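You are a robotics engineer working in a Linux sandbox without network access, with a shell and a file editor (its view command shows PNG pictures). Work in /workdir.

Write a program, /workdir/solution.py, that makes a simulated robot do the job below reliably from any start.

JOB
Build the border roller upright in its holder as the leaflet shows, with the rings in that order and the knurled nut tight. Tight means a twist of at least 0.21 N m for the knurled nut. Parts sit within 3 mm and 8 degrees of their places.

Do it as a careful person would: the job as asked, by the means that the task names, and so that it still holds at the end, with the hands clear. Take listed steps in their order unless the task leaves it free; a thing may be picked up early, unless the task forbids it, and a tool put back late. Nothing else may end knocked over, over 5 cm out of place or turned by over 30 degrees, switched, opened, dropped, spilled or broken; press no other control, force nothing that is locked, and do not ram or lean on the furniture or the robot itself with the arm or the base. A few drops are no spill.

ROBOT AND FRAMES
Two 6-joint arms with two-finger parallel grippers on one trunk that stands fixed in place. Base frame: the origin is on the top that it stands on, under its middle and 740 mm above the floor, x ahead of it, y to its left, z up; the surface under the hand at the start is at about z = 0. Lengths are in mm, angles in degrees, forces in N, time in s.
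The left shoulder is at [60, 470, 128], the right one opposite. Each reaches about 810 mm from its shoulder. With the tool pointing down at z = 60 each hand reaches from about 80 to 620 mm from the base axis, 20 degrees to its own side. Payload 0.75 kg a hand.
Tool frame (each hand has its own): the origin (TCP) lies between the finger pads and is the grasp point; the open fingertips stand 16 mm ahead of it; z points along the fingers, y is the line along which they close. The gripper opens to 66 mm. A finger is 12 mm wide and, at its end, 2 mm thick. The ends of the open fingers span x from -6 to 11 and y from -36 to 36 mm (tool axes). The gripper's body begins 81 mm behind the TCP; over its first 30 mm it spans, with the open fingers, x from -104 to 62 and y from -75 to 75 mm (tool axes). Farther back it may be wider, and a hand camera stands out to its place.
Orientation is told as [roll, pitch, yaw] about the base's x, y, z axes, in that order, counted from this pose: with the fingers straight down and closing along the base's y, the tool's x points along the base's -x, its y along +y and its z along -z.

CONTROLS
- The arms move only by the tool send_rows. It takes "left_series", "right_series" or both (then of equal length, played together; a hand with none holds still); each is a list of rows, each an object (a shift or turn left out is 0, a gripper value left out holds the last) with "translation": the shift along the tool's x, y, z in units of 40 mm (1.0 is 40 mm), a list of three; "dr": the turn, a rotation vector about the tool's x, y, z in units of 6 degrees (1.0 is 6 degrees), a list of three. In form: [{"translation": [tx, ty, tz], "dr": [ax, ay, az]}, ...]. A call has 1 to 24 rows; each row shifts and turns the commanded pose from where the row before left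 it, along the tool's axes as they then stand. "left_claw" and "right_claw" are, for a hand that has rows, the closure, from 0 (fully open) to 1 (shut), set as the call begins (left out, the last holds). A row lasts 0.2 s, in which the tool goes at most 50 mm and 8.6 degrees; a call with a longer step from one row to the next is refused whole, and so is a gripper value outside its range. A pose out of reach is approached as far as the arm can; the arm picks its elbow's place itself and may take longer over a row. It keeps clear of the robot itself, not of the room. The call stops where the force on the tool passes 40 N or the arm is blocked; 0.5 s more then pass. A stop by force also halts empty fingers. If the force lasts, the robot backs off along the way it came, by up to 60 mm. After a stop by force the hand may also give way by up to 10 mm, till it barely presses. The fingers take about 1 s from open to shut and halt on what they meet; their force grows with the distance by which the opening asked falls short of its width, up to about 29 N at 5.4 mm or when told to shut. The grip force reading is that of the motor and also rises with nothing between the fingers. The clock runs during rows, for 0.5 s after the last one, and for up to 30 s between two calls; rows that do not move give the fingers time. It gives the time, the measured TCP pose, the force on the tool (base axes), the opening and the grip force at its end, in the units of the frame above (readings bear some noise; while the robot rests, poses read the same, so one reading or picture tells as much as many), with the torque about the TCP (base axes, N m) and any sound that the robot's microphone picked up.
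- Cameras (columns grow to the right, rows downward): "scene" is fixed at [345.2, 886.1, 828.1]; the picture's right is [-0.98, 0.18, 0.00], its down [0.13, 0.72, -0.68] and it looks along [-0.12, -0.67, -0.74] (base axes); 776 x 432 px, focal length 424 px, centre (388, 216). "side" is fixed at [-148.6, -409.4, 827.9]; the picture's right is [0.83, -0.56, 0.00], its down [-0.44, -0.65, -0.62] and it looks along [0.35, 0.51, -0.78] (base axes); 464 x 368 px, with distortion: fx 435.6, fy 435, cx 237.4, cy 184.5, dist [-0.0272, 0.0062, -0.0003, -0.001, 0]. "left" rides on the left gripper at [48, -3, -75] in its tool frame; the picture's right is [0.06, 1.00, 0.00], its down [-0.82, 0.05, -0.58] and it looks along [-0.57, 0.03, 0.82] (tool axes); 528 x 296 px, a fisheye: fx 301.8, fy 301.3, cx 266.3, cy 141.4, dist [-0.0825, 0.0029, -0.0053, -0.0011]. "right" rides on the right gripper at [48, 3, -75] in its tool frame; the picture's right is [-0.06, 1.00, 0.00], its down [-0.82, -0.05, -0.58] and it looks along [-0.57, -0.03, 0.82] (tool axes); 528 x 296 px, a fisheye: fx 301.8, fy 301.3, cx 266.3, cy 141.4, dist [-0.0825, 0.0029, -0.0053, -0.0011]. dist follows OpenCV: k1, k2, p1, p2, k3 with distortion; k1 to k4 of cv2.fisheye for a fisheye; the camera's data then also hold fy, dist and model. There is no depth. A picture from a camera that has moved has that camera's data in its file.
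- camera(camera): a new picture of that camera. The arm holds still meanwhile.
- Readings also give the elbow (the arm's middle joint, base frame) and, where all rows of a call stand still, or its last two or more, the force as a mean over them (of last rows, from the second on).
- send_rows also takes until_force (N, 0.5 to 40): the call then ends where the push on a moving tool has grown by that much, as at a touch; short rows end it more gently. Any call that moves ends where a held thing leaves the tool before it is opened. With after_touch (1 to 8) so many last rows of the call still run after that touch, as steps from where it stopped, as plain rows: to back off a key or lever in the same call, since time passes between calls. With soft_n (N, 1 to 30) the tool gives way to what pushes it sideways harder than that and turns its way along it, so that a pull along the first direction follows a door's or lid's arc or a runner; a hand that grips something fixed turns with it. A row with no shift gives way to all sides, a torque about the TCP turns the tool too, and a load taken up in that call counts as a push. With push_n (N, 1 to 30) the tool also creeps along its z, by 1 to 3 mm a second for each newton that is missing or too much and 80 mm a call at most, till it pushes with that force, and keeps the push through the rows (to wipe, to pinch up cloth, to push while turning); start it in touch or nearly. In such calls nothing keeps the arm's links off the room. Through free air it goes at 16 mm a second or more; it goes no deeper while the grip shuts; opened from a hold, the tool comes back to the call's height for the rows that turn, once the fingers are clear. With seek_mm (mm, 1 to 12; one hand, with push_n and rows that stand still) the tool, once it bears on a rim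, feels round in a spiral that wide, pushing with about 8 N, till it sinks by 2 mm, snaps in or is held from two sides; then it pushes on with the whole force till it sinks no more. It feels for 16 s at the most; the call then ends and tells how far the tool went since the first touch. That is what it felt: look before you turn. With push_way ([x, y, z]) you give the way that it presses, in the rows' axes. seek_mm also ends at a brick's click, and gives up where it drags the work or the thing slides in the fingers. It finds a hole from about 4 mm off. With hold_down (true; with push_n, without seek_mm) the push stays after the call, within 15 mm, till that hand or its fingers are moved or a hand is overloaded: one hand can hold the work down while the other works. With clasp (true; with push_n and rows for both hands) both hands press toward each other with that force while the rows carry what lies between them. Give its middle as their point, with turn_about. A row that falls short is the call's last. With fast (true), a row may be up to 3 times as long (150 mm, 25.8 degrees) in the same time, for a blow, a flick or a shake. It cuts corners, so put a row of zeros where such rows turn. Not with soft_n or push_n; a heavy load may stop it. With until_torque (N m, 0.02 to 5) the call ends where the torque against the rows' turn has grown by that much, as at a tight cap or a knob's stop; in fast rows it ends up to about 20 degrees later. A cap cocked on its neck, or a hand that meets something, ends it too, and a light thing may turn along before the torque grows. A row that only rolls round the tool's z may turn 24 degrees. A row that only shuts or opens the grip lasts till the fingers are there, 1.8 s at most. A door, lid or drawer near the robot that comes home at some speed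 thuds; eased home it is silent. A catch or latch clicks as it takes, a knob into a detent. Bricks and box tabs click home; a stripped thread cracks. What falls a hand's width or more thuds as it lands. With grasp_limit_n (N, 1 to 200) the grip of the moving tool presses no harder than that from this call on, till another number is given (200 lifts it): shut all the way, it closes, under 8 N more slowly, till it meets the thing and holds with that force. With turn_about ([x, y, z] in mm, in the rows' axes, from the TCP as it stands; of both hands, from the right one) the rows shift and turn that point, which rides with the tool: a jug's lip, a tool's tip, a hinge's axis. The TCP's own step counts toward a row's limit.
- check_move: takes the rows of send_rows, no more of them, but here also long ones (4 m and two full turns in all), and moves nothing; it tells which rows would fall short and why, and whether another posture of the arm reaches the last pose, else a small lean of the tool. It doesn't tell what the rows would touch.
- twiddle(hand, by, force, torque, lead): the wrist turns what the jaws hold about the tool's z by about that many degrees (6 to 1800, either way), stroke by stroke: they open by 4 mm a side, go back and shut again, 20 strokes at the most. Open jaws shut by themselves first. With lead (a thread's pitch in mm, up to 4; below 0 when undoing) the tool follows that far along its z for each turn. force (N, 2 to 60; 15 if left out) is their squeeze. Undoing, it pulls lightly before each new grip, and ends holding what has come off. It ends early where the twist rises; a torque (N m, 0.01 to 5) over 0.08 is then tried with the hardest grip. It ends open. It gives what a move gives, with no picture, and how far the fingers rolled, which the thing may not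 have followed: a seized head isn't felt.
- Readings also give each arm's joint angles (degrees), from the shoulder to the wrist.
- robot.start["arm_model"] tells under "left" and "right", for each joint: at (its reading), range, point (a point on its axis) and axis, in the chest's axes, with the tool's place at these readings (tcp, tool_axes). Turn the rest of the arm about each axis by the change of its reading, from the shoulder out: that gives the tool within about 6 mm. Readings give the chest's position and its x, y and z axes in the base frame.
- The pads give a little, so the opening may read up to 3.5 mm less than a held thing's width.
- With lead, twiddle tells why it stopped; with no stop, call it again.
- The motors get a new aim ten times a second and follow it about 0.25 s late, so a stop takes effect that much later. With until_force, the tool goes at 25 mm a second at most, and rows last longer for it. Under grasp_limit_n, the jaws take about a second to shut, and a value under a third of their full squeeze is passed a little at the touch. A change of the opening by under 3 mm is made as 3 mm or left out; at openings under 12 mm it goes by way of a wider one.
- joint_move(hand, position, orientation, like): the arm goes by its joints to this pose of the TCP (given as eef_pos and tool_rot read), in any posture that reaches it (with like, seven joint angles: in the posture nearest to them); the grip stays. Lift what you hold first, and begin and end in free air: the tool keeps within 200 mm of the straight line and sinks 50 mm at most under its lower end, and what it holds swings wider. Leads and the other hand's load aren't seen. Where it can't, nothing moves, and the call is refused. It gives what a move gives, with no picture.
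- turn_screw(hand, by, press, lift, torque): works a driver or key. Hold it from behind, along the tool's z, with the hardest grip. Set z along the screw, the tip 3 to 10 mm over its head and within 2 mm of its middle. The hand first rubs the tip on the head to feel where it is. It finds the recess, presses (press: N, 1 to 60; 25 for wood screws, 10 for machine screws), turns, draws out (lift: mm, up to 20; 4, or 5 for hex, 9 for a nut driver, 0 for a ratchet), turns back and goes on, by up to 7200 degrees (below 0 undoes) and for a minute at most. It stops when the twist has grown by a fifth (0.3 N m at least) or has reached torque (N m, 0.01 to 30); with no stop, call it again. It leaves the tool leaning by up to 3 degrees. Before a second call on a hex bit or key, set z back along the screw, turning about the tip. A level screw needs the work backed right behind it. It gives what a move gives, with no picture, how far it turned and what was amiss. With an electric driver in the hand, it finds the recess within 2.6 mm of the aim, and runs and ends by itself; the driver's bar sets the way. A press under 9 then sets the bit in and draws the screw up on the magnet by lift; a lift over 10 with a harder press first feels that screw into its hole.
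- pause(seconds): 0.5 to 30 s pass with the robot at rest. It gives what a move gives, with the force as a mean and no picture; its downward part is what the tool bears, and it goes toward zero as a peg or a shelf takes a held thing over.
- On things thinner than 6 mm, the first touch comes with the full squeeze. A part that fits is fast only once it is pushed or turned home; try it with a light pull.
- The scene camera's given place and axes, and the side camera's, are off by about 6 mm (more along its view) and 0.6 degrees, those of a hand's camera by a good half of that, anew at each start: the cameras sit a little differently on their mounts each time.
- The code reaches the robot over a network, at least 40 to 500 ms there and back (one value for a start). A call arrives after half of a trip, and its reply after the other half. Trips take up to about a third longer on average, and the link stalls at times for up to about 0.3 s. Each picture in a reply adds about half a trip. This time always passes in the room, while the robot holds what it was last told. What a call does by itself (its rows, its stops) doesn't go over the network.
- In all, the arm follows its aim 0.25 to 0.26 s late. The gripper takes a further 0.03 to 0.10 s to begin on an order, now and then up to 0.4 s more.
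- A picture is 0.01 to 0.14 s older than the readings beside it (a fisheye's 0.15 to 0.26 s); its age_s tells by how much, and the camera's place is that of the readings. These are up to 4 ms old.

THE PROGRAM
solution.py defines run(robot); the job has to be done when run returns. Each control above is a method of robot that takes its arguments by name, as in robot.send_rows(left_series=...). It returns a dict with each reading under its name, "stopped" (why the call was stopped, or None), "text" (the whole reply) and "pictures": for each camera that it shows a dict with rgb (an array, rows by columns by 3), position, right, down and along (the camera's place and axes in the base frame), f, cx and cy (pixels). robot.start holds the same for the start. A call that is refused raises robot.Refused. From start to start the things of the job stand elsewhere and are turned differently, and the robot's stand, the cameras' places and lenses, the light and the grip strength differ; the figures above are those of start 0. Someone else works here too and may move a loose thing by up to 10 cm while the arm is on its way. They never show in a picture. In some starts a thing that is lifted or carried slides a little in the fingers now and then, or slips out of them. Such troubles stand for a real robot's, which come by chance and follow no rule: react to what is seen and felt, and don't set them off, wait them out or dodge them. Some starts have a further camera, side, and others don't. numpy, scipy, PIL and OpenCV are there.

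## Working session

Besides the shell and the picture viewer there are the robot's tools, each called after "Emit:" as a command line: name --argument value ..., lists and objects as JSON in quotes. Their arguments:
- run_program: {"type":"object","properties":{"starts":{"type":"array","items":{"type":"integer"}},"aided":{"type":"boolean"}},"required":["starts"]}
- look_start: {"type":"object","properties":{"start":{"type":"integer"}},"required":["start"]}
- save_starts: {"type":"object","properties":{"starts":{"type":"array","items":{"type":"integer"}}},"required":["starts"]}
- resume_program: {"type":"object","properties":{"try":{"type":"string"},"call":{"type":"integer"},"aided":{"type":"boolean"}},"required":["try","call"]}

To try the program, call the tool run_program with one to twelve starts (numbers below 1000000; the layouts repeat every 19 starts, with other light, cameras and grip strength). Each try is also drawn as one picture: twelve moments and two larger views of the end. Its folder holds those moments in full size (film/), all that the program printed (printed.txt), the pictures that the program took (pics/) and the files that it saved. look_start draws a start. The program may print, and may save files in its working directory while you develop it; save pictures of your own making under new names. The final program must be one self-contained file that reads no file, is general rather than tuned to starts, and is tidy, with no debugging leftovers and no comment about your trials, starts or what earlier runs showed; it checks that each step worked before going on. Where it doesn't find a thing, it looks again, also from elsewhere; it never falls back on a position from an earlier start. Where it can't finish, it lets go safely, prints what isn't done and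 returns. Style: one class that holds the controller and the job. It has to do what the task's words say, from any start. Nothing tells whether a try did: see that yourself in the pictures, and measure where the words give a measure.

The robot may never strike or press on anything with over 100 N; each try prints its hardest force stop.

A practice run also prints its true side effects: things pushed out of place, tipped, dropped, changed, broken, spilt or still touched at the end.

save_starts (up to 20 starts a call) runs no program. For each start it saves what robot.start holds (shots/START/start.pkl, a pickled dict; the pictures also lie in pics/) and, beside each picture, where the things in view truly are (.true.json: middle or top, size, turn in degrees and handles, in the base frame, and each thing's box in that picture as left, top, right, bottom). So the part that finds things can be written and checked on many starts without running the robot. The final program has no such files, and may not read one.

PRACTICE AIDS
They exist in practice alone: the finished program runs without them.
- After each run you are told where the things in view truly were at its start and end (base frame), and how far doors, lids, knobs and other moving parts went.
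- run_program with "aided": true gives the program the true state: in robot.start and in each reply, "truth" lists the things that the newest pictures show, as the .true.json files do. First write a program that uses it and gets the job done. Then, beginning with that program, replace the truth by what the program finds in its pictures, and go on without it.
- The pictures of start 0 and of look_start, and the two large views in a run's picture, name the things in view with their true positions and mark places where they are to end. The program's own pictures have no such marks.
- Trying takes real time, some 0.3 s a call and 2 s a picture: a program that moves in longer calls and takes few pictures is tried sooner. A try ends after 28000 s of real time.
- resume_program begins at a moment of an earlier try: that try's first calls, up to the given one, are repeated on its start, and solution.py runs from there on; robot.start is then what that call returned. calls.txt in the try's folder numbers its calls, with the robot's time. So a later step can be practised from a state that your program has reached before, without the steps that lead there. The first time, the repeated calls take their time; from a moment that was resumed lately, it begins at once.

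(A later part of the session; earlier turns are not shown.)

```bash
cd /workdir; cat src/p2*.py
```

```text
# ------------------------------------------------------------------ the things of the job

PLATE, PLATE_TOP, PLATE_ROUNDING = (45.1, 55.1), 9.0, 4.1
BOSS, BOSS_TOP, SOCKET_MOUTH = 22.2, 34.4, 9.25
LEAFLET_HALF, LEAFLET_SLANT = 210.0, 30.0
BLOCK, BLOCK_TOP, BOTTLE_TOP = 35.0, 32.0, 120.0


def circle(radius, height, count, middle=(0, 0)):
    """Points, tangents and outward normals of a level circle."""
    out = turn(2, np.arange(count) * 360 / count)
    return out[..., 0] * radius + [*middle, height], out[..., 1], out[..., 0]


def rectangle(half_x, half_y, height, count, part=0.85):
    """Points, tangents and outward normals of the middle part of a level rectangle's sides."""
    sides = np.repeat(turn(2, np.arange(4) * 90), count, 0)
    run = np.tile(np.linspace(-part, part, count), 4)[:, None]
    return (sides[..., 0] + run * sides[..., 1]) * [half_x, half_y, 0] + height * UP, sides[..., 1], sides[..., 0]


def joined(*pieces):
    """Points and tangents of several pieces of outline, each with a mask of what is visible."""
    return (np.vstack([piece[0][shown] for piece, shown in pieces]),
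            np.vstack([piece[1][shown] for piece, shown in pieces]))


def holder_outline(viewer):
    def beside_boss(points):
        heights = np.linspace(0, 1, 6)[:, None] * (BOSS_TOP - points[:, 2]) / (viewer[2] - points[:, 2])
        return np.abs((points + heights[..., None] * (viewer - points))[..., :2]).max(-1).min(0) > BOSS + 3

    points, tangents, normals = rectangle(PLATE[0] - PLATE_ROUNDING, PLATE[1] - PLATE_ROUNDING, 0, 14, 0.9)
    points[:, 2] = np.where(((viewer - points) * normals).sum(1) > 0, PLATE_ROUNDING, PLATE_TOP - PLATE_ROUNDING)
    rim = unit(np.cross(tangents, viewer - points))
    points = points + rim * PLATE_ROUNDING * np.sign((rim * normals).sum(1))[:, None]
    pieces = [((points, tangents), beside_boss(points)), (rectangle(BOSS, BOSS, BOSS_TOP, 10), slice(None)),
              (rectangle(SOCKET_MOUTH, SOCKET_MOUTH, BOSS_TOP, 4, 0.7), slice(None))]
    for middle in product((-32, 32), (-42, 42)):
        washer = circle(7.3, 9.3, 10, middle)
        facing = ((viewer - washer[0]) * washer[2]).sum(1) > -0.3 * viewer[2]
        pieces.append((washer, beside_boss(washer[0]) & facing))
    return joined(*pieces)


def new_holder(place, axes):
    def distance(points):
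        return np.minimum(slab(holder.place, holder.axes, np.array([*PLATE, PLATE_TOP + 5]))(points),
                          slab(holder.place, holder.axes, np.array([BOSS, BOSS, BOSS_TOP]))(points))

    holder = SimpleNamespace(place=place, axes=axes, outline=holder_outline, height=BOSS_TOP, solids=[distance])
    return holder


def spot_holder(view, area, yaws):
    """The best place and yaw in one picture for the holder's dark plate on the bare table, with a score."""
    step = 3.0
    grid = plane(area, 6.0, step)
    image, seen = from_above(view, grid)
    level = image.mean(-1)
    dark = seen & (level > 0.25) & (level < 0.8) & (image[..., 2] > 1.12 * image[..., 0]) & (np.ptp(image, axis=-1) < 0.42)
    bare = seen & like_table(image)
    best = (0.0, None, None)
    for yaw in yaws:
        local = plane(np.array([[-90, -90], [91, 91]]), 0, step) @ turn(2, yaw)
        out = (np.abs(local[..., :2]) - PLATE).max(-1)
        inside, outside = (out > -16) & (out < 0), (out > 0) & (out < 14)
        score = correlate(dark, inside / inside.sum()) * correlate(bare, outside / outside.sum())
        if score.max() > best[0]:
            best = (score.max(), grid[np.unravel_index(score.argmax(), score.shape)] * [1, 1, 0], yaw)
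    return best


# Radius of the top face, thickness and width in the fingers.
SIZES = {"end disc": (25.2, 10.0, 51.0), "spacer": (18.6, 10.0, 38.0), "nut": (15.15, 12.0, 31.0),
         "blue ring": (24.0, 16.0, 50.0), "red ring": (24.0, 16.0, 50.0),
         "yellow ring": (24.0, 16.0, 50.0), "green ring": (24.0, 16.0, 50.0)}
LEAFLET_ORDER = ("end disc", "blue ring", "spacer", "red ring", "spacer", "yellow ring", "spacer", "green ring",
                 "end disc")
# Heights along the spindle, from the end of its foot.
COLLAR_LOW, COLLAR_HIGH, BAR_TOP, TAPER_TOP, STUD_TOP = 24.0, 30.0, 139.0, 145.0, 157.0
BAR, COLLAR, STUD = 7.0, 15.0, 3.8
SEAT = 10.0  # the height of the foot's end in the holder
# Freedoms of a fit (see `adjust`).
FLAT, UPRIGHT, ANY_WAY = (10, 10, 0, 0, 0, 0), (10, 10, 0, 0, 0, 15), (10, 10, 10, 10, 10, 10)
CALIBRATING, IN_HAND, STACKED = (30, 30, 0, 0, 0, 10), (3, 1, 1.5, 0.4, 1.2, 0.3), (0.7, 0.7, 5, 0, 0, 0)


def new_part(name, place, axes):
    """A ring, spacer, end disc or nut; its place is the middle of its lower face."""
    radius, height, width = SIZES[name]

    def outline(viewer):
        top, bottom = circle(radius, height, 40), circle(radius, 0, 40)
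        facing = ((viewer - bottom[0]) * bottom[2]).sum(1) / (viewer[2] - height)
        if name == "spacer":
            return joined((top, facing < 0.03), (bottom, facing >= 0.03))
        return joined((top, slice(None)))

    part = SimpleNamespace(name=name, place=place, axes=axes, outline=outline, height=height, width=width)
    part.balls = np.c_[circle(width / 2 - 9, height / 2, 8)[0], np.full(8, 9.0)]
    part.solids = [lambda points: post(np.zeros(2), width / 2, height)((points - part.place) @ part.axes)]
    return part


def upright_lines(feet, low, high, count):
    """Points and tangents of lines along z that rise from the given points of the xy plane."""
    heights = np.tile(np.linspace(low, high, count), len(feet))
    return np.c_[np.repeat(feet, count, 0), heights], np.tile(UP, (len(heights), 1))


def spindle_outline(viewer):
    def beside_bar(points):
        share = np.linspace(0, 1, 12)[:, None, None] * 30 / norm(viewer - points)[:, None]
        path = points + share * (viewer - points)
        return (np.abs(path[..., :2]).max(-1) > BAR + 0.5).all(0)

    corners = np.array([[1, 1], [-1, 1], [-1, -1], [1, -1]]) * BAR
    toward = unit(viewer[:2])
    sideways = np.array([-toward[1], toward[0]])
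    bearing = (corners - viewer[:2]) @ sideways / ((viewer[:2] - corners) @ toward)
    facing = np.abs(viewer[:2]) > BAR + 0.15 * norm(viewer[:2])
    shown = {np.argmin(bearing), np.argmax(bearing)} | ({np.argmax(corners @ toward)} if facing.all() else set())
    bar = upright_lines(corners[sorted(shown)], COLLAR_HIGH + 8, BAR_TOP - 3, 18)
    stud = upright_lines(np.outer([-STUD, STUD], sideways), TAPER_TOP + 2, STUD_TOP - 2, 3)
    collar = circle(COLLAR - 0.7, COLLAR_HIGH if viewer[2] > COLLAR_HIGH else COLLAR_LOW, 32)
    tip = circle(STUD - 0.5, STUD_TOP, 10)
    ends = [rectangle(BAR, BAR, height, 6, 0.7) for height in (COLLAR_HIGH, BAR_TOP)]
    return joined((bar, slice(None)), (stud, slice(None)), (collar, beside_bar(collar[0])),
                  (tip, (tip[2][:, :2] @ toward) * np.sign(viewer[2] - STUD_TOP) < -0.5),
                  *((end, end[2][:, :2] @ toward > 0.6) for end in ends))


def new_spindle(place, axes):
    """The spindle; its place is the end of its foot."""
    def distance(points):
        local = (points - spindle.place) @ spindle.axes
        return np.minimum(rod(4 * UP, (STUD_TOP - 9) * UP, 9.5)(local), norm(local - COLLAR_LOW * UP) - COLLAR)

    balls = np.array([[0, 0, height, 9.5] for height in np.linspace(9, STUD_TOP - 9, 11)] + [[0, 0, COLLAR_LOW + 3, COLLAR]])
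    spindle = SimpleNamespace(name="spindle", place=place, axes=axes, outline=spindle_outline, height=STUD_TOP,
                              width=2 * BAR, balls=balls, solids=[distance])
    return spindle


def face_colour(part, views):
    """The median colour of a part's top face, from those pictures that show it."""
    radius = SIZES[part.name][0]
    points = circle(max(radius - 6, 0.5 * radius + 6.3) if part.name != "nut" else 10, part.height, 24)[0]
    found = [from_above(view, (points @ part.axes.T + part.place)[None]) for view in views]
    colours = np.vstack([image[seen] for image, seen in found])
    return np.median(colours, axis=0) if len(colours) > 8 else np.ones(3)


def names_for(colour):
    """The parts that may have this colour."""
    red, green, blue = colour
    if green > 1.13 * max(red, blue):
        return {"green ring"}
    if blue > 1.45 * red:
        return {"blue ring"}
    if blue < 0.76 * green and red > 0.9 * green:
        return {"yellow ring", "nut"}
    if red > 1.4 * max(green, blue):
        return {"red ring"}
    return {name for name, fits in (("spacer", green < 0.78), ("end disc", green > 0.45)) if fits}


def read_hole(part, views):
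    """Turns a part's axes to its square hole; gives how plainly that shows."""
    local = plane(around(np.zeros(2), 14), part.height - 0.5, 0.5)
    field = edge_field(views, local @ part.axes.T + part.place)[0][norm(local[..., :2]) < 13]
    moment = (field * field).mean()
    part.axes = part.axes @ turn(2, np.angle(moment, deg=True) / 4)
    return abs(moment)


def in_sight(place, views, most=6):
    """The nearest pictures in which a place is not hidden by the fingers."""
    showing = [view for view in views if sample(view.clear, project(view, place[None, None]))[0, 0] > 0.99]
    return sorted(showing, key=lambda view: norm(eye(view)[0] - place))[:most]


def spot_parts(views, area):
    """The rings, spacers, end discs and the nut that lie flat on the table, the surest first."""
    step = 2.0
    found = []
    for height, kinds in ((11, ("end disc", "spacer", "nut")), (16, ("blue ring",))):
        grid = plane(area, height, step)
        field = edge_field(views, grid)[0]
        for kind in kinds:
            score = match_outline(field, *circle(SIZES[kind][0], 0, 120)[:2], step)
            for cell in peaks(score, 0.25, 11, 14):
                part = new_part(kind, grid[cell] * [1, 1, 0], np.eye(3))
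                showing = in_sight(part.place, views)
                names = [name for name in names_for(face_colour(part, showing)) if SIZES[name] == SIZES[kind]]
                if names:
                    part = new_part(names[0], part.place, part.axes)
                    part.score = snap(part, showing, FLAT, (4, 2.5)) + score[cell]
                    if part.score > 1.15 and (kind == "nut" or read_hole(part, showing) > 0.022):
                        found.append(part)
    found.sort(key=lambda part: -part.score)
    return [part for i, part in enumerate(found) if all(norm(part.place - other.place) > 28 for other in found[:i])]


def fit_spindle(place, axes, views, freedom):
    """The spindle fitted from a rough pose, in whichever turn about its length suits the pictures best."""
    tries = [new_spindle(place, axes @ turn(2, roll)) for roll in (0, 22, 45, 68)]
    for spindle in tries:
        spindle.score = snap(spindle, views, freedom, (5, 3, 2))
    return max(tries, key=lambda spindle: spindle.score)


def spot_spindle(views, area, taken):
    """The spindle, standing or lying on the bare table and clear of the things in `taken`; None if it does not show."""
    step = 2.0
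    grid = plane(area, COLLAR_HIGH - 1, step)
    field, colours, weights = edge_field(views, grid)
    apart = np.min([solid(grid * [1, 1, 0]) for thing in taken for solid in thing.solids], axis=0)
    halo = np.abs(norm(plane(around(np.zeros(2), 50), 0, step)) - 35) < 12
    strange = correlate((weights > 0) & (apart > 12) & ~like_table(colours), halo / halo.sum())
    score = match_outline(field, *circle(COLLAR - 0.5, 0, 80)[:2], step) * (apart > 4) * (strange < 0.15)
    found = [fit_spindle(grid[cell] * [1, 1, 0], np.eye(3), in_sight(grid[cell] + 50 * UP, views), UPRIGHT)
             for cell in peaks(score, 0.15, 11, 4)]
    best = max(found, key=lambda spindle: spindle.score, default=None)
    return best if best and best.score > 0.5 else None


def best_match(field, grid, outline, yaws, weight=None):
    """The score, place and axes at which a level outline suits an edge field best."""
    best = (-1.0, None, None)
    for axes in turn(2, np.array(yaws)):
        score = match_outline(field, outline[0] @ axes.T, outline[1] @ axes.T, grid[1, 0, 0] - grid[0, 0, 0])
        score = score * weight(axes) if weight else score
        if score.max() > best[0]:
            best = (score.max(), grid[np.unravel_index(score.argmax(), score.shape)] * [1, 1, 0], axes)
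    return best


def spot_leaflet(views):
    """The leaflet's slanted stand, found by its lower edge with the pale paper behind it; None if it does not show."""
    step = 4.0
    grid = plane(WORK_AREA, 3, step)
    field, colours, _ = edge_field(views, grid)
    paper = np.clip((colours.min(-1) - 1.05) * 8, 0, 1)
    local = plane(around(np.zeros(2), 250), 0, step)

    def paper_behind(axes):
        depth, run = np.moveaxis((local @ axes)[..., :2], -1, 0)
        band = (depth > 0) & (depth < 24) & (np.abs(run) < LEAFLET_HALF)
        return correlate(paper, band / band.sum())

    edge = np.outer(np.linspace(-LEAFLET_HALF, LEAFLET_HALF, 200), [0, 1, 0]), np.tile([0.0, 1.0, 0.0], (200, 1))
    score, place, axes = best_match(field, grid, edge, np.arange(-45, 45, 1.5), paper_behind)
    if score < 0.12:
        return None
    slanted = axes @ turn(1, LEAFLET_SLANT)
    return SimpleNamespace(place=place, axes=slanted, solids=[
        slab(place + slanted @ [60, 0, 150], slanted, np.array([64, LEAFLET_HALF + 6, 156])),
        slab(place + axes @ [120, 0, 20], axes, np.array([90, LEAFLET_HALF + 6, 20]))])


def spot_clutter(views, known):
    """The wooden block, and whatever else that is coloured stands on the table, taken as tall as a bottle."""
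    step = 3.0
    grid = plane(WORK_AREA, BLOCK_TOP, step)
    field, colours, _ = edge_field(views, grid)
    wooden = colours[..., 0] > 1.3 * colours[..., 2]
    share = correlate(wooden, np.full((17, 17), 1 / 289))
    score, place, axes = best_match(field, grid, rectangle(BLOCK, BLOCK, 0, 30), range(0, 90, 5), lambda _: share)
    solids = [slab(place, axes, np.array([BLOCK + 1, BLOCK + 1, BLOCK_TOP]))] if score > 0.25 else []
    apart = np.min([solid(grid * [1, 1, 0]) for solid in solids + [s for thing in known for s in thing.solids]], axis=0)
    coloured = (np.ptp(colours, axis=-1) > 0.22 * colours.mean(-1)) & (colours.max(-1) > 0.6) & (apart > 25)
    coloured = cv2.morphologyEx(coloured.astype(np.uint8), cv2.MORPH_OPEN, np.ones((5, 5)))
    gap = cv2.distanceTransform(1 - coloured, cv2.DIST_L2, 5) * step - 10

    def distance(points):
        cells = np.clip(np.round((points[..., :2] - WORK_AREA[0]) / step).astype(int), 0, np.array(gap.shape) - 1)
        return np.hypot(np.clip(gap[cells[..., 0], cells[..., 1]], 0, 999), np.maximum(points[..., 2] - BOTTLE_TOP, 0))

    return SimpleNamespace(solids=solids + [distance])
```

```bash
cd /workdir; cat src/p3*.py src/p4*.py
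```

```text
class RollerBuilder:
    """The controller of both arms and the job."""

    def __init__(self, robot):
        self.robot = robot
        self.arms = [self.describe_arm(name, side) for name, side in (("left", -1), ("right", 1))]
        self.now = None
        self.take_readings(robot.start)
        for arm in self.arms:
            arm.aim = arm.read
        self.holder = self.spindle = None
        self.fixtures = []
        self.loose = []
        self.stack = []
        self.last_seen = {}
        self.dice = np.random.default_rng(0)

    def describe_arm(self, name, side):
        """An arm's state: `aim` is its command, and `fit` its calibration (see `camera_pose`)."""
        start = self.robot.start
        picture = start["pictures"][name]
        axes = Rotation.from_euler("xyz", start[name + "_tool_rot"], degrees=True).as_matrix() @ DOWN
        return SimpleNamespace(
            name=name, side=side, shoulder=np.add(start["chest position"], start["arm_model"][name]["point"][1]),
            lens={key: picture[key] for key in ("f", "fy", "cx", "cy", "dist")},
            mount=axes.T @ np.stack([picture["right"], picture["down"], picture["along"]], 1),
            fit=np.zeros(15), aim=None, rising=np.zeros(6, int), extra_lag=np.zeros((2, 6)),
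            read=None, opening=FULL_OPENING, held=None, grip=None, sight=None)

    # ---------------------------------------------------------------- moving

    def take_readings(self, reply):
        self.now = reply
        for arm in self.arms:
            axes = Rotation.from_euler("xyz", reply[arm.name + "_tool_rot"], degrees=True).as_matrix() @ DOWN
            arm.read = inverse(arm.side, reply[arm.name + "_eef_pos"] - arm.shoulder, axes)
            arm.opening = reply[arm.name + "_opening"]
        return reply

    def send(self, arm, rows, claw=None, **options):
        if claw is not None:
            options[arm.name + "_claw"] = float(np.clip(claw, 0, 1))
        return self.take_readings(self.robot.send_rows(**{arm.name + "_series": rows}, **options))

    @staticmethod
    def joints(arm):
        """The arm's calibrated joint angles."""
        return arm.read + arm.fit[:6]

    def pose(self, arm, joints=None):
        """The true TCP and tool axes, now or at the given calibrated joint angles."""
        tcp, axes, _ = forward(arm.side, self.joints(arm) if joints is None else joints)
        return tcp + arm.shoulder + arm.fit[6:9], axes

    @staticmethod
    def solve(arm, tcp, axes):
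        return inverse(arm.side, tcp - arm.shoulder - arm.fit[6:9], axes)

    @staticmethod
    def lag(arm, read):
        return (typical_lag(read) + arm.extra_lag)[arm.rising, np.arange(6)]

    def synchronise(self, arm):
        """Gives the arm an absolute command where it stands, so that its command is known again."""
        aim = arm.read - typical_lag(arm.read).mean(0)
        tcp, axes, _ = forward(arm.side, aim)
        try:
            self.take_readings(self.robot.joint_move(
                hand=arm.name, position=(tcp + arm.shoulder).tolist(), like=np.insert(aim, 2, 0).tolist(),
                orientation=Rotation.from_matrix(axes @ DOWN).as_euler("xyz", degrees=True).tolist()))
        except self.robot.Refused:
            return
        arm.aim, arm.extra_lag = aim, np.zeros((2, 6))

    def follow(self, arm, path, free=True, **options):
        """Runs through calibrated joint angles, leading each joint by its friction; tells why it stopped, if so.

        What a joint is off by after a move through `free` air corrects the lead that it gets from then on.
        """
        began = last = arm.read
        aims = []
        for read in path - arm.fit[:6]:
            moving = np.abs(read - last) > 0.02
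            arm.rising = np.where(moving, read > last, arm.rising).astype(int)
            last = np.where(moving, read, last)
            if not aims and len(path) > 1:
                aims.append(began - self.lag(arm, began))
            aims.append(read - self.lag(arm, read))
        stopped = self.command(arm, *forward(arm.side, np.array(aims))[:2], **options)
        if free and not stopped:
            miss = np.clip(arm.read - last, -0.8, 0.8) * (last != began)
            gain = np.where(np.arange(2)[:, None] == arm.rising, 0.65, 0.45)
            arm.extra_lag = np.clip(arm.extra_lag + gain * miss, -2, 2)
        return stopped

    def command(self, arm, tcps, axes, **options):
        """Takes the arm's command through poses that are given from its shoulder; tells why it stopped, if so."""
        poses = [forward(arm.side, arm.aim)[:2], *zip(tcps, axes)]
        rows = [row for a, b in zip(poses, poses[1:]) for row in rows_between(*a, *b)]
        for first in range(0, len(rows), 24):
            stopped = self.send(arm, rows[first:first + 24], **options)["stopped"]
            if stopped:
                arm.aim = arm.read
                return stopped
        arm.aim = inverse(arm.side, *poses[-1])
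        return None

    def line(self, arm, tcp, axes, step=12.0, **options):
        """Moves the tool straight to a true pose."""
        start, start_axes = self.pose(arm)
        twist = to_vector(start_axes.T @ axes)
        share = eased(max(norm(tcp - start), 5 * norm(twist)), step)[:, None]
        return self.follow(arm, self.solve(arm, start + share * (tcp - start), start_axes @ from_vector(share * twist)),
                           **options)

    def settle(self, arm, tcp, axes, sideways, upward=3.5):
        """Works off the error that friction left over, in free air, till it is within the given bounds."""
        goal = self.solve(arm, tcp, axes)
        for _ in range(6):
            now = self.joints(arm)
            miss = self.pose(arm)[0] - tcp
            if norm(miss / [sideways, sideways, upward]) < 1 and np.abs(goal - now).max() < 1.2:
                return
            if self.follow(arm, np.where(np.abs(goal - now) > [0.06, 0.15, 0.12, 0.15, 0.15, 0.5], goal, now)[None]):
                return

    def shift(self, arm, steps, twists=0.0, about=np.zeros(3), **options):
        """Takes the command through offsets, and turns about an upright line at `about` from the TCP, from where it is."""
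        tcp, axes, _ = forward(arm.side, arm.aim)
        turns = turn(2, np.broadcast_to(twists, len(steps)))
        return self.command(arm, tcp + steps + about - turns @ about, turns @ axes, **options)

    def roll(self, arm, angle):
        """Turns the wrist alone, the way that tightens a nut."""
        aims = arm.aim + np.outer([0.5, 1], [0, 0, 0, 0, 0, arm.side * angle])
        return self.command(arm, *forward(arm.side, aims)[:2])

    def lower(self, arm, tcp, axes, press=8.0, step=5.0):
        """Brings the tool down to a pose, pressing on by up to `press` mm; gives the height that it stays above it."""
        stopped = self.line(arm, tcp, axes, step, free=False)
        while (short := self.pose(arm)[0][2] - tcp[2]) > 1 and press > 0 and not stopped:
            stopped = self.shift(arm, -min(short, press, 6) * UP[None])
            press -= np.clip(short, 4, 6)
        return short

    def set_opening(self, arm, width, **options):
        return self.send(arm, [{}], claw=1 - width / FULL_OPENING, **options)

    # ---------------------------------------------------------------- keeping clear

    def balls(self, arm, joints, opening=None):
        """Middles and radii of balls that fill the hand and forearm: as they are now, or empty with this opening."""
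        finger = FINGER_BALLS + [0, (opening or arm.opening) / 2, 0, 0]
        local = np.vstack([finger, finger * [1, -1, 1, 1], BODY_BALLS])
        if arm.held and not opening:
            load = arm.held.balls
            local = np.vstack([local, np.c_[(load[:, :3] - arm.grip[0]) @ arm.grip[1], load[:, 3]]])
        tcp, axes, elbow = forward(arm.side, joints)
        wrist = tcp - HAND * axes[..., 2]
        link = wrist[..., None, :] + np.linspace(0, 1, 6)[:, None] * (elbow - wrist)[..., None, :]
        middles = np.concatenate([tcp[..., None, :] + local[:, :3] @ np.swapaxes(axes, -1, -2), link], -2)
        return middles + arm.shoulder + arm.fit[6:9], np.r_[local[:, 3], np.full(6, 52.0)]

    def other(self, arm):
        return self.arms[arm is self.arms[0]]

    def obstacles(self, spare=()):
        """Distance functions of the robot's stand and of the things on the table, but for those in `spare`."""
        out = [post(np.array([-5.0, 0.0]), 55, 1000)]
        for arm in self.arms:
            out += [post(arm.shoulder, 105, 10), post(arm.shoulder, 75, 170)]
        return out + [solid for thing in without(self.fixtures + self.stack + self.loose, *spare) for solid in thing.solids]

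    def clearance(self, arm, joints, opening=None, spare=(), floor=0.0, parked=False):
        """The least distance to the room and the other arm, as it stands or `parked`; below zero for postures out of reach."""
        out = np.full(len(joints), -100.0)
        usable = within_limits(joints - arm.fit[:6])
        middles, radii = self.balls(arm, joints[usable], opening)
        other = self.other(arm)
        tcp, axes, elbow = forward(other.side, PARKED if parked else self.joints(other))
        hand, wrist, elbow = other.shoulder + [tcp - 110 * axes[:, 2], tcp - HAND * axes[:, 2], elbow]
        distance = middles[..., 2] - floor
        for solid in self.obstacles(spare) + [rod(hand, wrist, 130), rod(wrist, elbow, 60), rod(elbow, other.shoulder, 60)]:
            distance = np.minimum(distance, solid(middles))
        out[usable] = (distance - radii).min(-1)
        return out

    def raised(self, arm, joints, height):
        """The posture with the TCP lifted to a height, and drawn in as far as that needs."""
        tcp, axes, _ = forward(arm.side, joints)
        wrist = tcp - HAND * axes[:, 2] + max(height - tcp[2] - arm.shoulder[2], 0) * UP
        wrist[:2] *= min(1, np.sqrt(max(590 ** 2 - wrist[2] ** 2, 1)) / norm(wrist[:2]))
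        return np.clip(inverse(arm.side, wrist + HAND * axes[:, 2], axes), JOINT_LOW + 5, JOINT_HIGH - 5)

    def strides(self, arm, start, goal, step):
        tcps, axes, _ = forward(arm.side, np.linspace(start, goal, 9))
        twist = norm(to_vector(np.swapaxes(axes[:-1], 1, 2) @ axes[1:])).sum()
        share = eased(max(norm(np.diff(tcps, axis=0)).sum(), 5.5 * twist), step)
        return start + share[:, None] * (goal - start)

    def route(self, arm, goal):
        """Corners of a clear way through the joints to a posture, or None."""
        start = np.clip(self.joints(arm), JOINT_LOW + arm.fit[:6] + 0.01, JOINT_HIGH + arm.fit[:6] - 0.01)
        ends = np.array([start, goal])
        slack = np.minimum(self.clearance(arm, ends) - 2, 25)
        tcps = self.pose(arm, ends)[0]
        ways = [[]] + [[self.raised(arm, start, low), self.raised(arm, goal, high)]
                       for low, high in sorted(product((110, 170, 240, 310, 380), repeat=2), key=sum)]
        ways += [[way[0], PARKED + (way[0] + way[1]) / 2 * [1, 0, 0, 0, 0, 1], way[1]] for way in ways[1:]]
        best, least = None, np.inf
        for way in ways:
            corners = [start] + way + [goal]
            path = np.vstack([self.strides(arm, a, b, 14) for a, b in zip(corners, corners[1:])])
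            apart = norm(self.pose(arm, path)[0][:, None] - tcps)
            room = self.clearance(arm, path)
            short = (np.minimum((slack + 0.15 * apart).min(1), 25) - room).max()
            if short <= 0:
                return corners
            if short < least and (room > np.minimum((slack + 0.03 * apart).min(1), 10) - 2).all():
                best, least = corners, short
        return best

    def travel(self, arm, goal, step=40.0):
        """Goes to a posture by a clear way; tells whether it got there."""
        for _ in range(2):
            corners = self.route(arm, goal)
            if corners is None:
                return False
            stopped = self.follow(arm, np.vstack([self.strides(arm, a, b, step) for a, b in zip(corners, corners[1:])
                                                  if b is goal or np.abs(b - a).max() > 0.1]))
            if not stopped and np.abs(self.joints(arm) - goal).max() < 2.5:
                return True
            self.synchronise(arm)
            if arm.held and not self.holds(arm):
                break
        return False

    def park(self, arm):
        if np.abs(self.joints(arm) - PARKED).max() > 6:
            self.travel(arm, PARKED)

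    # ---------------------------------------------------------------- looking

    def photograph(self, arm):
        """A picture from a hand at rest, with the posture that it was taken in."""
        self.send(arm, [{}])
        picture = self.robot.camera(camera=arm.name)["pictures"][arm.name]
        return SimpleNamespace(arm=arm, read=arm.read, opening=arm.opening, rgb=picture["rgb"])

    def learn_sight(self, arm, views):
        """Learns which pixels the open fingers hide, the table's colour and the camera's grain."""
        pictures = np.array([cv2.blur(view.rgb, (3, 3)) for view in views], np.float32)
        brightest = np.sort(pictures.max(-1), axis=0)[-2]
        hidden = cv2.morphologyEx((brightest < 0.55 * np.percentile(brightest, 80)).astype(np.uint8),
                                  cv2.MORPH_OPEN, np.ones((3, 3)))
        clear = (cv2.dilate(hidden, np.ones((9, 9))) == 0).astype(np.float32)
        clear[:2] = clear[-2:] = clear[:, :2] = clear[:, -2:] = 0
        grid = plane(np.array([[80, -420], [420, 420]]), 0, 8)
        colours = []
        for view, picture in zip(views, pictures):
            pixels = project(view, grid)
            colours.append(sample(picture, pixels)[sample(clear, pixels) > 0.99])
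        arm.sight = SimpleNamespace(clear=clear, table=np.median(np.vstack(colours), axis=0))

    def develop(self, view):
        """Adds the colours as shares of the table's, the mask of the free pixels and the least telling contrast."""
        arm = view.arm
        image = cv2.GaussianBlur(view.rgb.astype(np.float32), (0, 0), 0.7) / arm.sight.table.astype(np.float32)
        view.clear = arm.sight.clear
        if view.opening < FULL_OPENING - 3:
            rays = pixel_rays(arm.lens, np.indices(image.shape[1::-1]).T.astype(float))
            rays = rays @ (arm.mount @ from_vector(arm.fit[12:])).T
            lens = LENS_PLACE * [1, arm.side, 1] + arm.mount @ arm.fit[9:12]
            view.clear = view.clear.copy()
            for ball, side in product(FINGER_BALLS + [0, view.opening / 2, 0, 0], (-1, 1)):
                offset = ball[:3] * [1, side, 1] - lens
                view.clear[rays @ offset > np.sqrt(offset @ offset - ball[3] ** 2)] = 0
        bare = like_table(image) & (view.clear > 0)
        if bare.mean() > 0.05:
            image /= np.median(image[bare], axis=0)
        ripple = norm(image[:, 2:] - image[:, :-2])[view.clear[:, 1:-1] > 0]
        view.image, view.grain = image, max(0.03, 2.5 * np.percentile(ripple, 35))
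        return view

    def look(self, arm):
        return self.develop(self.photograph(arm))

    def viewpoints(self, arm, target, distances, pitches, rolls=(0,), floor=20.0):
        """Clear postures in which the hand camera has the target between the open fingers, the nearest first."""
        yaw, pitch, roll, distance = np.array(list(product(range(0, 360, 15), pitches, rolls, distances)), float).T
        axes = turn(2, yaw) @ turn(1, pitch) @ turn(0, roll) @ DOWN
        gaze = arm.mount @ pixel_rays(arm.lens, np.array([arm.lens["cx"], 115]))
        options = self.solve(arm, target - apply(axes, LENS_PLACE * [1, arm.side, 1] + distance[:, None] * gaze), axes)
        options = options[(self.clearance(arm, options, FULL_OPENING, floor=floor, parked=True) > 30)
                          & (cramp(options - arm.fit[:6]) < 0.45)]
        return options[np.argsort(norm((options - self.joints(arm)) * JOINT_WEIGHTS))]

    def tour(self, arm, postures):
        """Pictures from those of the postures that the arm gets to."""
        self.park(self.other(arm))
        return [self.photograph(arm) for joints in postures if self.travel(arm, joints)]

    def look_round(self, arm, options, count):
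        """Pictures from the first of the postures and from those that differ most from it and from each other."""
        chosen = list(options[:1])
        while len(chosen) < min(count, len(options)):
            chosen.append(options[np.argmax(norm((options[:, None] - chosen) * JOINT_WEIGHTS).min(1))])
        return [self.develop(view) for view in self.tour(arm, sorted(chosen, key=lambda joints: joints[5]))]

    def find_holder(self, views):
        """Sets the holder where most pictures show it; tells whether any did."""
        spots = [spot for spot in (spot_holder(view, WORK_AREA, range(-90, 90, 12)) for view in views) if spot[0] > 0.3]
        if not spots:
            return False
        scores, places, yaws = (np.array(column) for column in zip(*spots))
        near = norm(places[:, None] - places) < 60
        weights = scores * near[np.argmax(near @ scores ** 2)]
        yaw = np.angle(weights @ np.exp(2j * np.radians(yaws)), deg=True) / 2
        self.holder = new_holder(weights @ places / weights.sum(), turn(2, yaw))
        return True

    def calibrate(self, views):
        """Fits both arms' errors and the holder's pose to all pictures of the holder; tells whether that worked."""
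        holder = self.holder
        corners = np.array(list(product((-40, 40), (-50, 50), (6,))), float)
        marks = []
        for view in views:
            yaws = heading(holder.axes[:, 0]) + np.arange(-12, 13, 3)
            score, place, yaw = spot_holder(view, around(holder.place, 150), yaws)
            if score > 0.3:
                pixels = project(view, corners @ turn(2, yaw).T + place)
                marks.append(SimpleNamespace(view=view, thing=holder, points=np.repeat(corners, 2, 0),
                                             pixels=np.repeat(pixels, 2, 0), across=np.tile(np.eye(2), (4, 1))))
        views = [mark.view for mark in marks]
        adjust(marks, [holder], CALIBRATING, 3.0, self.arms)
        for reach in (6, 4, 2.5, 2):
            adjust([find_edges(view, holder, reach) for view in views], [holder], CALIBRATING, reach / 4, self.arms)
        return all(sum(support(holder, [view]) > 0.6 for view in views if view.arm is arm) >= 5 for arm in self.arms)

    def refine(self, views):
        """Improves the calibration with close pictures of the holder and with the parts that lie about."""
        holder = self.holder
        views = [view for view in views if norm(eye(view)[0] - holder.place) < 450]
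        close = [view for arm in self.arms for view in self.look_round(
            arm, self.viewpoints(arm, holder.place + 15 * UP, (140, 170, 200), (-15, 0, 15, 30, 45), (-20, 0, 20)), 4)]
        for reach in (6, 4):
            adjust([find_edges(view, holder, reach) for view in views + close], [holder], CALIBRATING, reach / 4, self.arms)
        return close

    def level(self, views):
        """Fits the calibration to the holder and the loose parts together, which levels it all over the table."""
        parts = [thing for thing in self.loose if thing.name != "spindle"]
        pairs = [(view, self.holder) for view in views] + [(view, part) for part in parts for view in in_sight(part.place, views, 5)]
        for reach in (4, 2.5):
            marks = [find_edges(view, thing, reach) for view, thing in pairs if norm(eye(view)[0] - thing.place) < 430]
            adjust([mark for mark in marks if len(mark.points) > 0.45 * mark.total], [self.holder] + parts, CALIBRATING,
                   reach / 4, self.arms)

    def survey(self):
        """Calibrates the arms on the holder and maps the table."""
        unknown = SimpleNamespace(solids=[slab(np.zeros(3), np.eye(3), np.array([900, 900, UNKNOWN_TOP]))])
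        self.fixtures = [unknown]
        for arm in self.arms:
            self.synchronise(arm)
        views = []
        for arm in self.arms:
            taken = self.tour(arm, SURVEY)
            self.learn_sight(arm, taken)
            views += [self.develop(view) for view in taken]
        for swing in (8, -8):
            if not self.find_holder(views):
                views += [self.develop(view) for arm in self.arms for view in self.tour(arm, SURVEY + [swing, 0, 0, 0, 0, 0])]
        if not self.holder:
            raise RuntimeError("the holder was not found")
        unknown.solids.append(slab(self.holder.place + [380, 0, 0], np.eye(3), np.array([150, 900, 275])))
        for count in (6, 9):
            for arm in self.arms[::-1]:
                views += self.look_round(arm, self.viewpoints(
                    arm, self.holder.place, (270, 310, 360), (-10, 5, 20, 35, 50, 65), (-25, 0, 25)), count)
            if self.calibrate(views):
                break
        else:
            raise RuntimeError("the arms could not be calibrated on the holder")
        self.loose = spot_parts(views, WORK_AREA)
        leaflet = spot_leaflet(views) or SimpleNamespace(solids=unknown.solids[1:])
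        self.fixtures = [self.holder, leaflet, spot_clutter(views, self.loose + [self.holder, leaflet])]
        self.add_spindle(views, WORK_AREA)
        if self.find("spindle"):
            self.level(views + self.refine(views))

    def add_spindle(self, views, area):
        """Adds the spindle to the loose things, if it is missing and the pictures show it."""
        if not self.spindle and not self.known("spindle"):
            spindle = spot_spindle(views, area, self.loose + self.fixtures)
            self.loose += [spindle] if spindle else []

    def known(self, name):
        return [thing for thing in self.loose if thing.name == name]

    def search(self, place):
        """Looks at the table round a place from above all that may stand there, and brings the map up to date."""
        arm = self.arms[int(place[1] < 0)]
        views = self.look_round(arm, self.viewpoints(arm, place * [1, 1, 0], (290, 340), (0, 15, 30, 45), floor=UNKNOWN_TOP - 15), 4)
        if not views:
            return
        area = around(place, 190)
        self.loose = [thing for thing in self.loose if np.abs(thing.place - place)[:2].max() > 160
                      or len(in_sight(thing.place, views)) < 2 or support(thing, in_sight(thing.place, views)) > 0.45]
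        self.loose += [part for part in spot_parts(views, area)
                       if min(solid(part.place + 5 * UP) for solid in self.obstacles(self.known("spindle"))) > 0]
        self.add_spindle(views, area)

    def find(self, name):
        """The loose things of a name; where none is known, it searches from where one was seen last outward."""
        places = sorted(SEARCH_PLACES, key=lambda place: norm(place - self.last_seen.get(name, self.holder.place)))
        for place in places:
            if self.known(name):
                break
            self.search(place)
        return self.known(name)
```

```bash
cd /workdir; cat src/p5*.py src/p6*.py
```

```text
    # ---------------------------------------------------------------- choosing grips

    @staticmethod
    def grips(thing):
        """Ways to hold a thing: the TCP and tool axes in the thing's own axes, and what each way costs."""
        if thing.name == "spindle":
            yaw, pitch, height = np.array(list(product(range(0, 360, 90), range(-120, 121, 10), (80, 100))), float).T
            cost = np.abs(pitch) / 10 + (height - 80) / 20
        else:
            yaw, pitch = np.array(list(product(range(0, 360, 10), range(-30, 31, 10))), float).T
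            height = (8.0 if "ring" in thing.name else 5.5) + np.abs(pitch) / 20
            cost = (pitch / 12) ** 2
        axes = turn(2, yaw) @ turn(1, pitch) @ DOWN
        pad = PAD * [thing.name != "nut", 1, 1]
        return height[:, None] * UP - axes @ pad, axes, cost

    @staticmethod
    def tool_pose(place, axes, grip):
        """Where the tool is when the thing that it holds with this grip has this pose."""
        return place + apply(axes, grip[0]), axes @ grip[1]

    def cost(self, arm, tcps, axes, opening, spare):
        """How awkward tool poses are for an arm: infinite where it lacks the room or the reach."""
        joints = self.solve(arm, tcps, axes)
        room = self.clearance(arm, joints, opening, spare, floor=-12, parked=True)
        return np.where(room > 2, 6 * np.maximum(1 - room / 20, 0) ** 2 + 4 * cramp(joints - arm.fit[:6]), np.inf)

    @staticmethod
    def standoff(thing):
        """How far the open hand stays back along its fingers before it closes in on a thing."""
        return 95.0 if thing.name == "spindle" and lean(thing.axes[:, 2]) < 45 else 55.0

    @staticmethod
    def jaw_width(thing):
        return min(thing.width + 18, FULL_OPENING)

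    def table_cost(self, arm, thing, grip, place, axes):
        """The cost of taking a thing up from a pose on the table, or of putting it down there."""
        tcps, tool = self.tool_pose(place, axes, grip)
        ways = [(tcps, self.jaw_width(thing)), (tcps - 25 * tool[..., 2], self.jaw_width(thing)),
                (tcps - self.standoff(thing) * tool[..., 2], FULL_OPENING), (tcps + 30 * UP, thing.width)]
        return np.max([self.cost(arm, tcp, tool, opening, [thing]) for tcp, opening in ways], axis=0)

    def stack_top(self):
        return SEAT + COLLAR_HIGH + sum(part.height for part in self.stack)

    def goals(self, thing):
        """The axes, all as good as each other, in which a thing joins the roller."""
        return (self.spindle or self.holder).axes @ turn(2, np.arange(0, 360, 30 if thing.name == "nut" else 90))

    def roller_cost(self, arm, thing, grip, axes):
        """The cost of bringing a thing to the roller with these grips."""
        if thing.name == "spindle":
            tcps, tool = self.tool_pose(self.holder.place + SEAT * UP, axes, grip)
            ways = [tcps, tcps + 40 * UP, tcps - 95 * tool[..., 2]]
            return np.max([self.cost(arm, tcp, tool, FULL_OPENING, [thing]) for tcp in ways], axis=0)
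        tcps, tool = self.tool_pose(self.spindle.place + STUD_TOP * UP, axes, grip)
        low = max(self.stack_top() - SEAT - STUD_TOP, -70)
        costs = [self.cost(arm, tcps + rise * UP, tool, FULL_OPENING, [thing]) for rise in (HOVER, low)]
        if thing.name != "nut":
            return np.max(costs, axis=0)
        wound = arm.side * self.solve(arm, tcps, tool)[..., 5] + STROKE
        return np.where(lean(tool[..., 2]) < 6, np.max(costs, axis=0) + np.abs(wound - 15) / 30, np.inf)

    def onward_costs(self, arm, thing):
        """For each of a thing's grips, the least cost of bringing it to the roller with that."""
        tcps, tools, own = self.grips(thing)
        return own + np.min([self.roller_cost(arm, thing, (tcps, tools), goal) for goal in self.goals(thing)], axis=0)

    def free_poses(self, thing, axes):
        """Poses on the bare table, turned from `axes` about the vertical, with room round a thing, and what each costs."""
        spots = plane(np.array([[110, -320], [431, 321]]), 0, 40).reshape(-1, 3)
        turns = turn(2, np.arange(0, 360, 60)) @ axes
        spots, turns = np.repeat(spots, len(turns), 0), np.tile(turns, (len(spots), 1, 1))
        balls = apply(turns[:, None], thing.balls[:, :3] - thing.height / 2 * UP)
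        sag = 0.0 if lean(axes[:, 2]) < 45 else (balls[0, :, 2] - thing.balls[:, 3]).min() + thing.height / 2 * axes[2, 2]
        places = spots - thing.height / 2 * turns[..., 2] * [1, 1, 0] - sag * UP
        room = np.min([solid((spots[:, None] + balls) * [1, 1, 0]) for solid in self.obstacles([thing])], axis=(0, 2))
        costs = np.maximum(70 - room, 0) / 15 + norm(spots - self.holder.place) / 300
        return places[room > 30], turns[room > 30], costs[room > 30]

    def relay_costs(self, arm, thing, costs, places, turns):
        """For poses on the table, the least cost of handling a thing there with one of its best grips, and which that is."""
        tcps, tools, _ = self.grips(thing)
        best = []
        for i in np.argsort(costs):
            if len(best) < 6 and np.isfinite(costs[i]) and all(norm(tools[i] - tools[j]).max() > 0.3 for j in best):
                best.append(i)
        totals = np.array([np.full(len(places), np.inf)]
                          + [costs[i] + self.table_cost(arm, thing, (tcps[i], tools[i]), places, turns) for i in best])
        return totals.min(0), np.array([0] + best)[totals.argmin(0)]

    def plan(self, things, doubt):
        """The least costly way to get one of the things to the roller: straight there, or by a relay on the table.

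        `doubt` shuffles the costs by up to so much, for another way than one that failed.
        """
        ways, pickings = [], []
        onward = [self.onward_costs(arm, things[0]) for arm in self.arms]
        tcps, tools, _ = self.grips(things[0])
        for thing, (arm, rest) in product(things, zip(self.arms, onward)):
            picking = self.table_cost(arm, thing, (tcps, tools), thing.place, thing.axes) + doubt * self.dice.random(len(tcps))
            pickings.append((thing, arm, picking))
            i = np.argmin(picking + rest)
            ways.append(SimpleNamespace(cost=picking[i] + rest[i], thing=thing, arm=arm, grip=(tcps[i], tools[i]), relay=None))
        for thing, arm, picking in pickings if min(way.cost for way in ways) > RELAY_COST + 4 else ():
            if np.isfinite(picking.min()):
                places, turns, awkward = self.free_poses(thing, thing.axes)
                picking = picking + (lean((thing.axes @ tools)[..., 2]) / 20) ** 2
                first, grips = self.relay_costs(arm, thing, picking, places, turns)
                second = np.min([self.relay_costs(taker, thing, rest, places, turns)[0]
                                 for taker, rest in zip(self.arms, onward)], axis=0)
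                j = np.argmin(total := first + second + awkward + RELAY_COST)
                ways.append(SimpleNamespace(cost=total[j], thing=thing, arm=arm, grip=(tcps[grips[j]], tools[grips[j]]),
                                            relay=(places[j], turns[j])))
        return min(ways, key=lambda way: way.cost)

    # ---------------------------------------------------------------- handling

    def note_grip(self, arm, thing):
        """Takes note that the thing, in the pose that it has now, rides with the hand."""
        tcp, axes = self.pose(arm)
        arm.held, arm.grip = thing, ((tcp - thing.place) @ thing.axes, thing.axes.T @ axes)

    def carried(self, arm):
        """The place and axes that the hand has taken its load to."""
        tcp, tool = self.pose(arm)
        axes = tool @ arm.grip[1].T
        return tcp - axes @ arm.grip[0], axes

    @staticmethod
    def holds(arm):
        return arm.held is not None and -7 < arm.opening - arm.held.width < 3

    def on_spindle(self, thing):
        return bool(self.spindle) and norm((thing.place - self.spindle.place)[:2]) < BAR

    def let_go(self, arm, width=FULL_OPENING):
        """Opens the fingers and gives what they held, in the pose that it was left in."""
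        thing = arm.held
        thing.place, thing.axes = self.carried(arm)
        self.last_seen[thing.name] = thing.place
        arm.held = None
        self.set_opening(arm, width)
        return thing

    def withdraw(self, arm, distance):
        """Draws the open hand back along its fingers, and opens it fully."""
        tcp, axes = self.pose(arm)
        self.line(arm, tcp - distance * axes[:, 2], axes)
        self.set_opening(arm, FULL_OPENING)

    def confirm(self, thing, view):
        """Corrects a loose thing's pose by a close picture; tells whether it is still there."""
        if thing.name == "spindle":
            return snap(thing, [view], (3, 3, 0, 0, 0, 5) if lean(thing.axes[:, 2]) < 5 else (2, 2, 3, 1, 1, 2), (7, 4, 2.5)) > 0.55
        if snap(thing, [view], FLAT, (10, 5, 2.5)) < 0.65 or thing.name not in names_for(face_colour(thing, [view])):
            return False
        if thing.name != "nut":
            read_hole(thing, [view])
        return True

    def pick(self, arm, thing, grip):
        """Takes a thing up from the table; tells whether the hand holds it."""
        self.park(self.other(arm))
        tcp, axes = self.tool_pose(thing.place, thing.axes, grip)
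        standoff = self.standoff(thing)
        if not self.travel(arm, self.solve(arm, tcp - standoff * axes[:, 2], axes)):
            return False
        expected = self.last_seen[thing.name] = thing.place
        there = self.confirm(thing, self.look(arm))
        if there and norm(thing.place - expected) > 6:
            return False
        if there:
            tcp, axes = self.tool_pose(thing.place, thing.axes, grip)
            self.set_opening(arm, self.jaw_width(thing))
            self.line(arm, tcp - 20 * axes[:, 2], axes)
            self.settle(arm, tcp - 20 * axes[:, 2], axes, 1.5)
            if self.lower(arm, tcp, axes, 5) < 3.5:
                self.set_opening(arm, 0, grasp_limit_n=RING_GRIP if "ring" in thing.name else 200)
                self.send(arm, [{}] * 3)
                self.note_grip(arm, thing)
                if self.holds(arm):
                    self.loose = without(self.loose, thing)
                    rise = SEAT + STUD_TOP + HOVER - thing.place[2] if self.on_spindle(thing) else 30
                    self.line(arm, tcp + rise * UP, axes, 8)
                    return self.measure_held(arm)
                self.let_go(arm, self.jaw_width(thing))
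            self.withdraw(arm, standoff)
        self.loose = without(self.loose, thing)
        self.search(expected)
        return False

    def measure_held(self, arm):
        """Measures how the load sits in the fingers; tells whether it is still between them."""
        view = self.look(arm)
        if not self.holds(arm):
            return False
        thing = arm.held
        tcp, tool = self.pose(arm)
        place, axes = self.carried(arm)
        across = tool[:, 1]
        axis = unit(axes[:, 2] - across * (axes[:, 2] @ across))
        square = np.stack([np.cross(across, axis), across, axis], 1)
        middle = place + thing.height / 2 * axes[:, 2]
        place = middle - across * ((middle - tcp) @ across) - thing.height / 2 * axis
        fits = []
        for slide in ([0, 0, 0], [4, 0, 0], [-4, 0, 0], [0, 0, -4], [9, 0, 0], [-9, 0, 0], [0, 0, -9]):
            thing.place, thing.axes = place + square @ slide, square
            fits.append((snap(thing, [view], IN_HAND, (8, 4, 2.5)) - 0.01 * norm(slide), thing.place, thing.axes))
            if fits[-1][0] > 0.8:
                break
        score, thing.place, thing.axes = max(fits, key=lambda fit: fit[0])
        if score > 0.55:
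            if thing.name not in ("nut", "spindle"):
                read_hole(thing, [view])
            self.note_grip(arm, thing)
        return True

    def set_down(self, arm, place, axes):
        """Puts the load down on the table in a pose; tells whether it did."""
        tcp, tool = self.tool_pose(place, axes, arm.grip)
        if not self.travel(arm, self.solve(arm, tcp + 30 * UP, tool), 25):
            return False
        self.lower(arm, tcp - UP, tool, 4)
        if not self.holds(arm):
            return False
        thing = self.let_go(arm, self.jaw_width(arm.held))
        thing.place, thing.axes = place, axes
        self.loose.append(thing)
        self.withdraw(arm, self.standoff(thing))
        return True

    def empty_hand(self, arm):
        """Puts a load aside on the table, or looks where it fell if it has slipped out."""
        thing = arm.held
        if self.holds(arm):
            axes = self.carried(arm)[1]
            if lean(axes[:, 2]) < 45:
                axes = turn(2, heading(axes[:, 0]))
            places, turns, costs = self.free_poses(thing, axes)
            costs = costs + self.table_cost(arm, thing, arm.grip, places, turns)
            for i in np.argsort(costs)[:min(np.isfinite(costs).sum(), 30):10]:
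                if self.holds(arm) and self.set_down(arm, places[i], turns[i]):
                    return
        self.search(self.let_go(arm).place)
```

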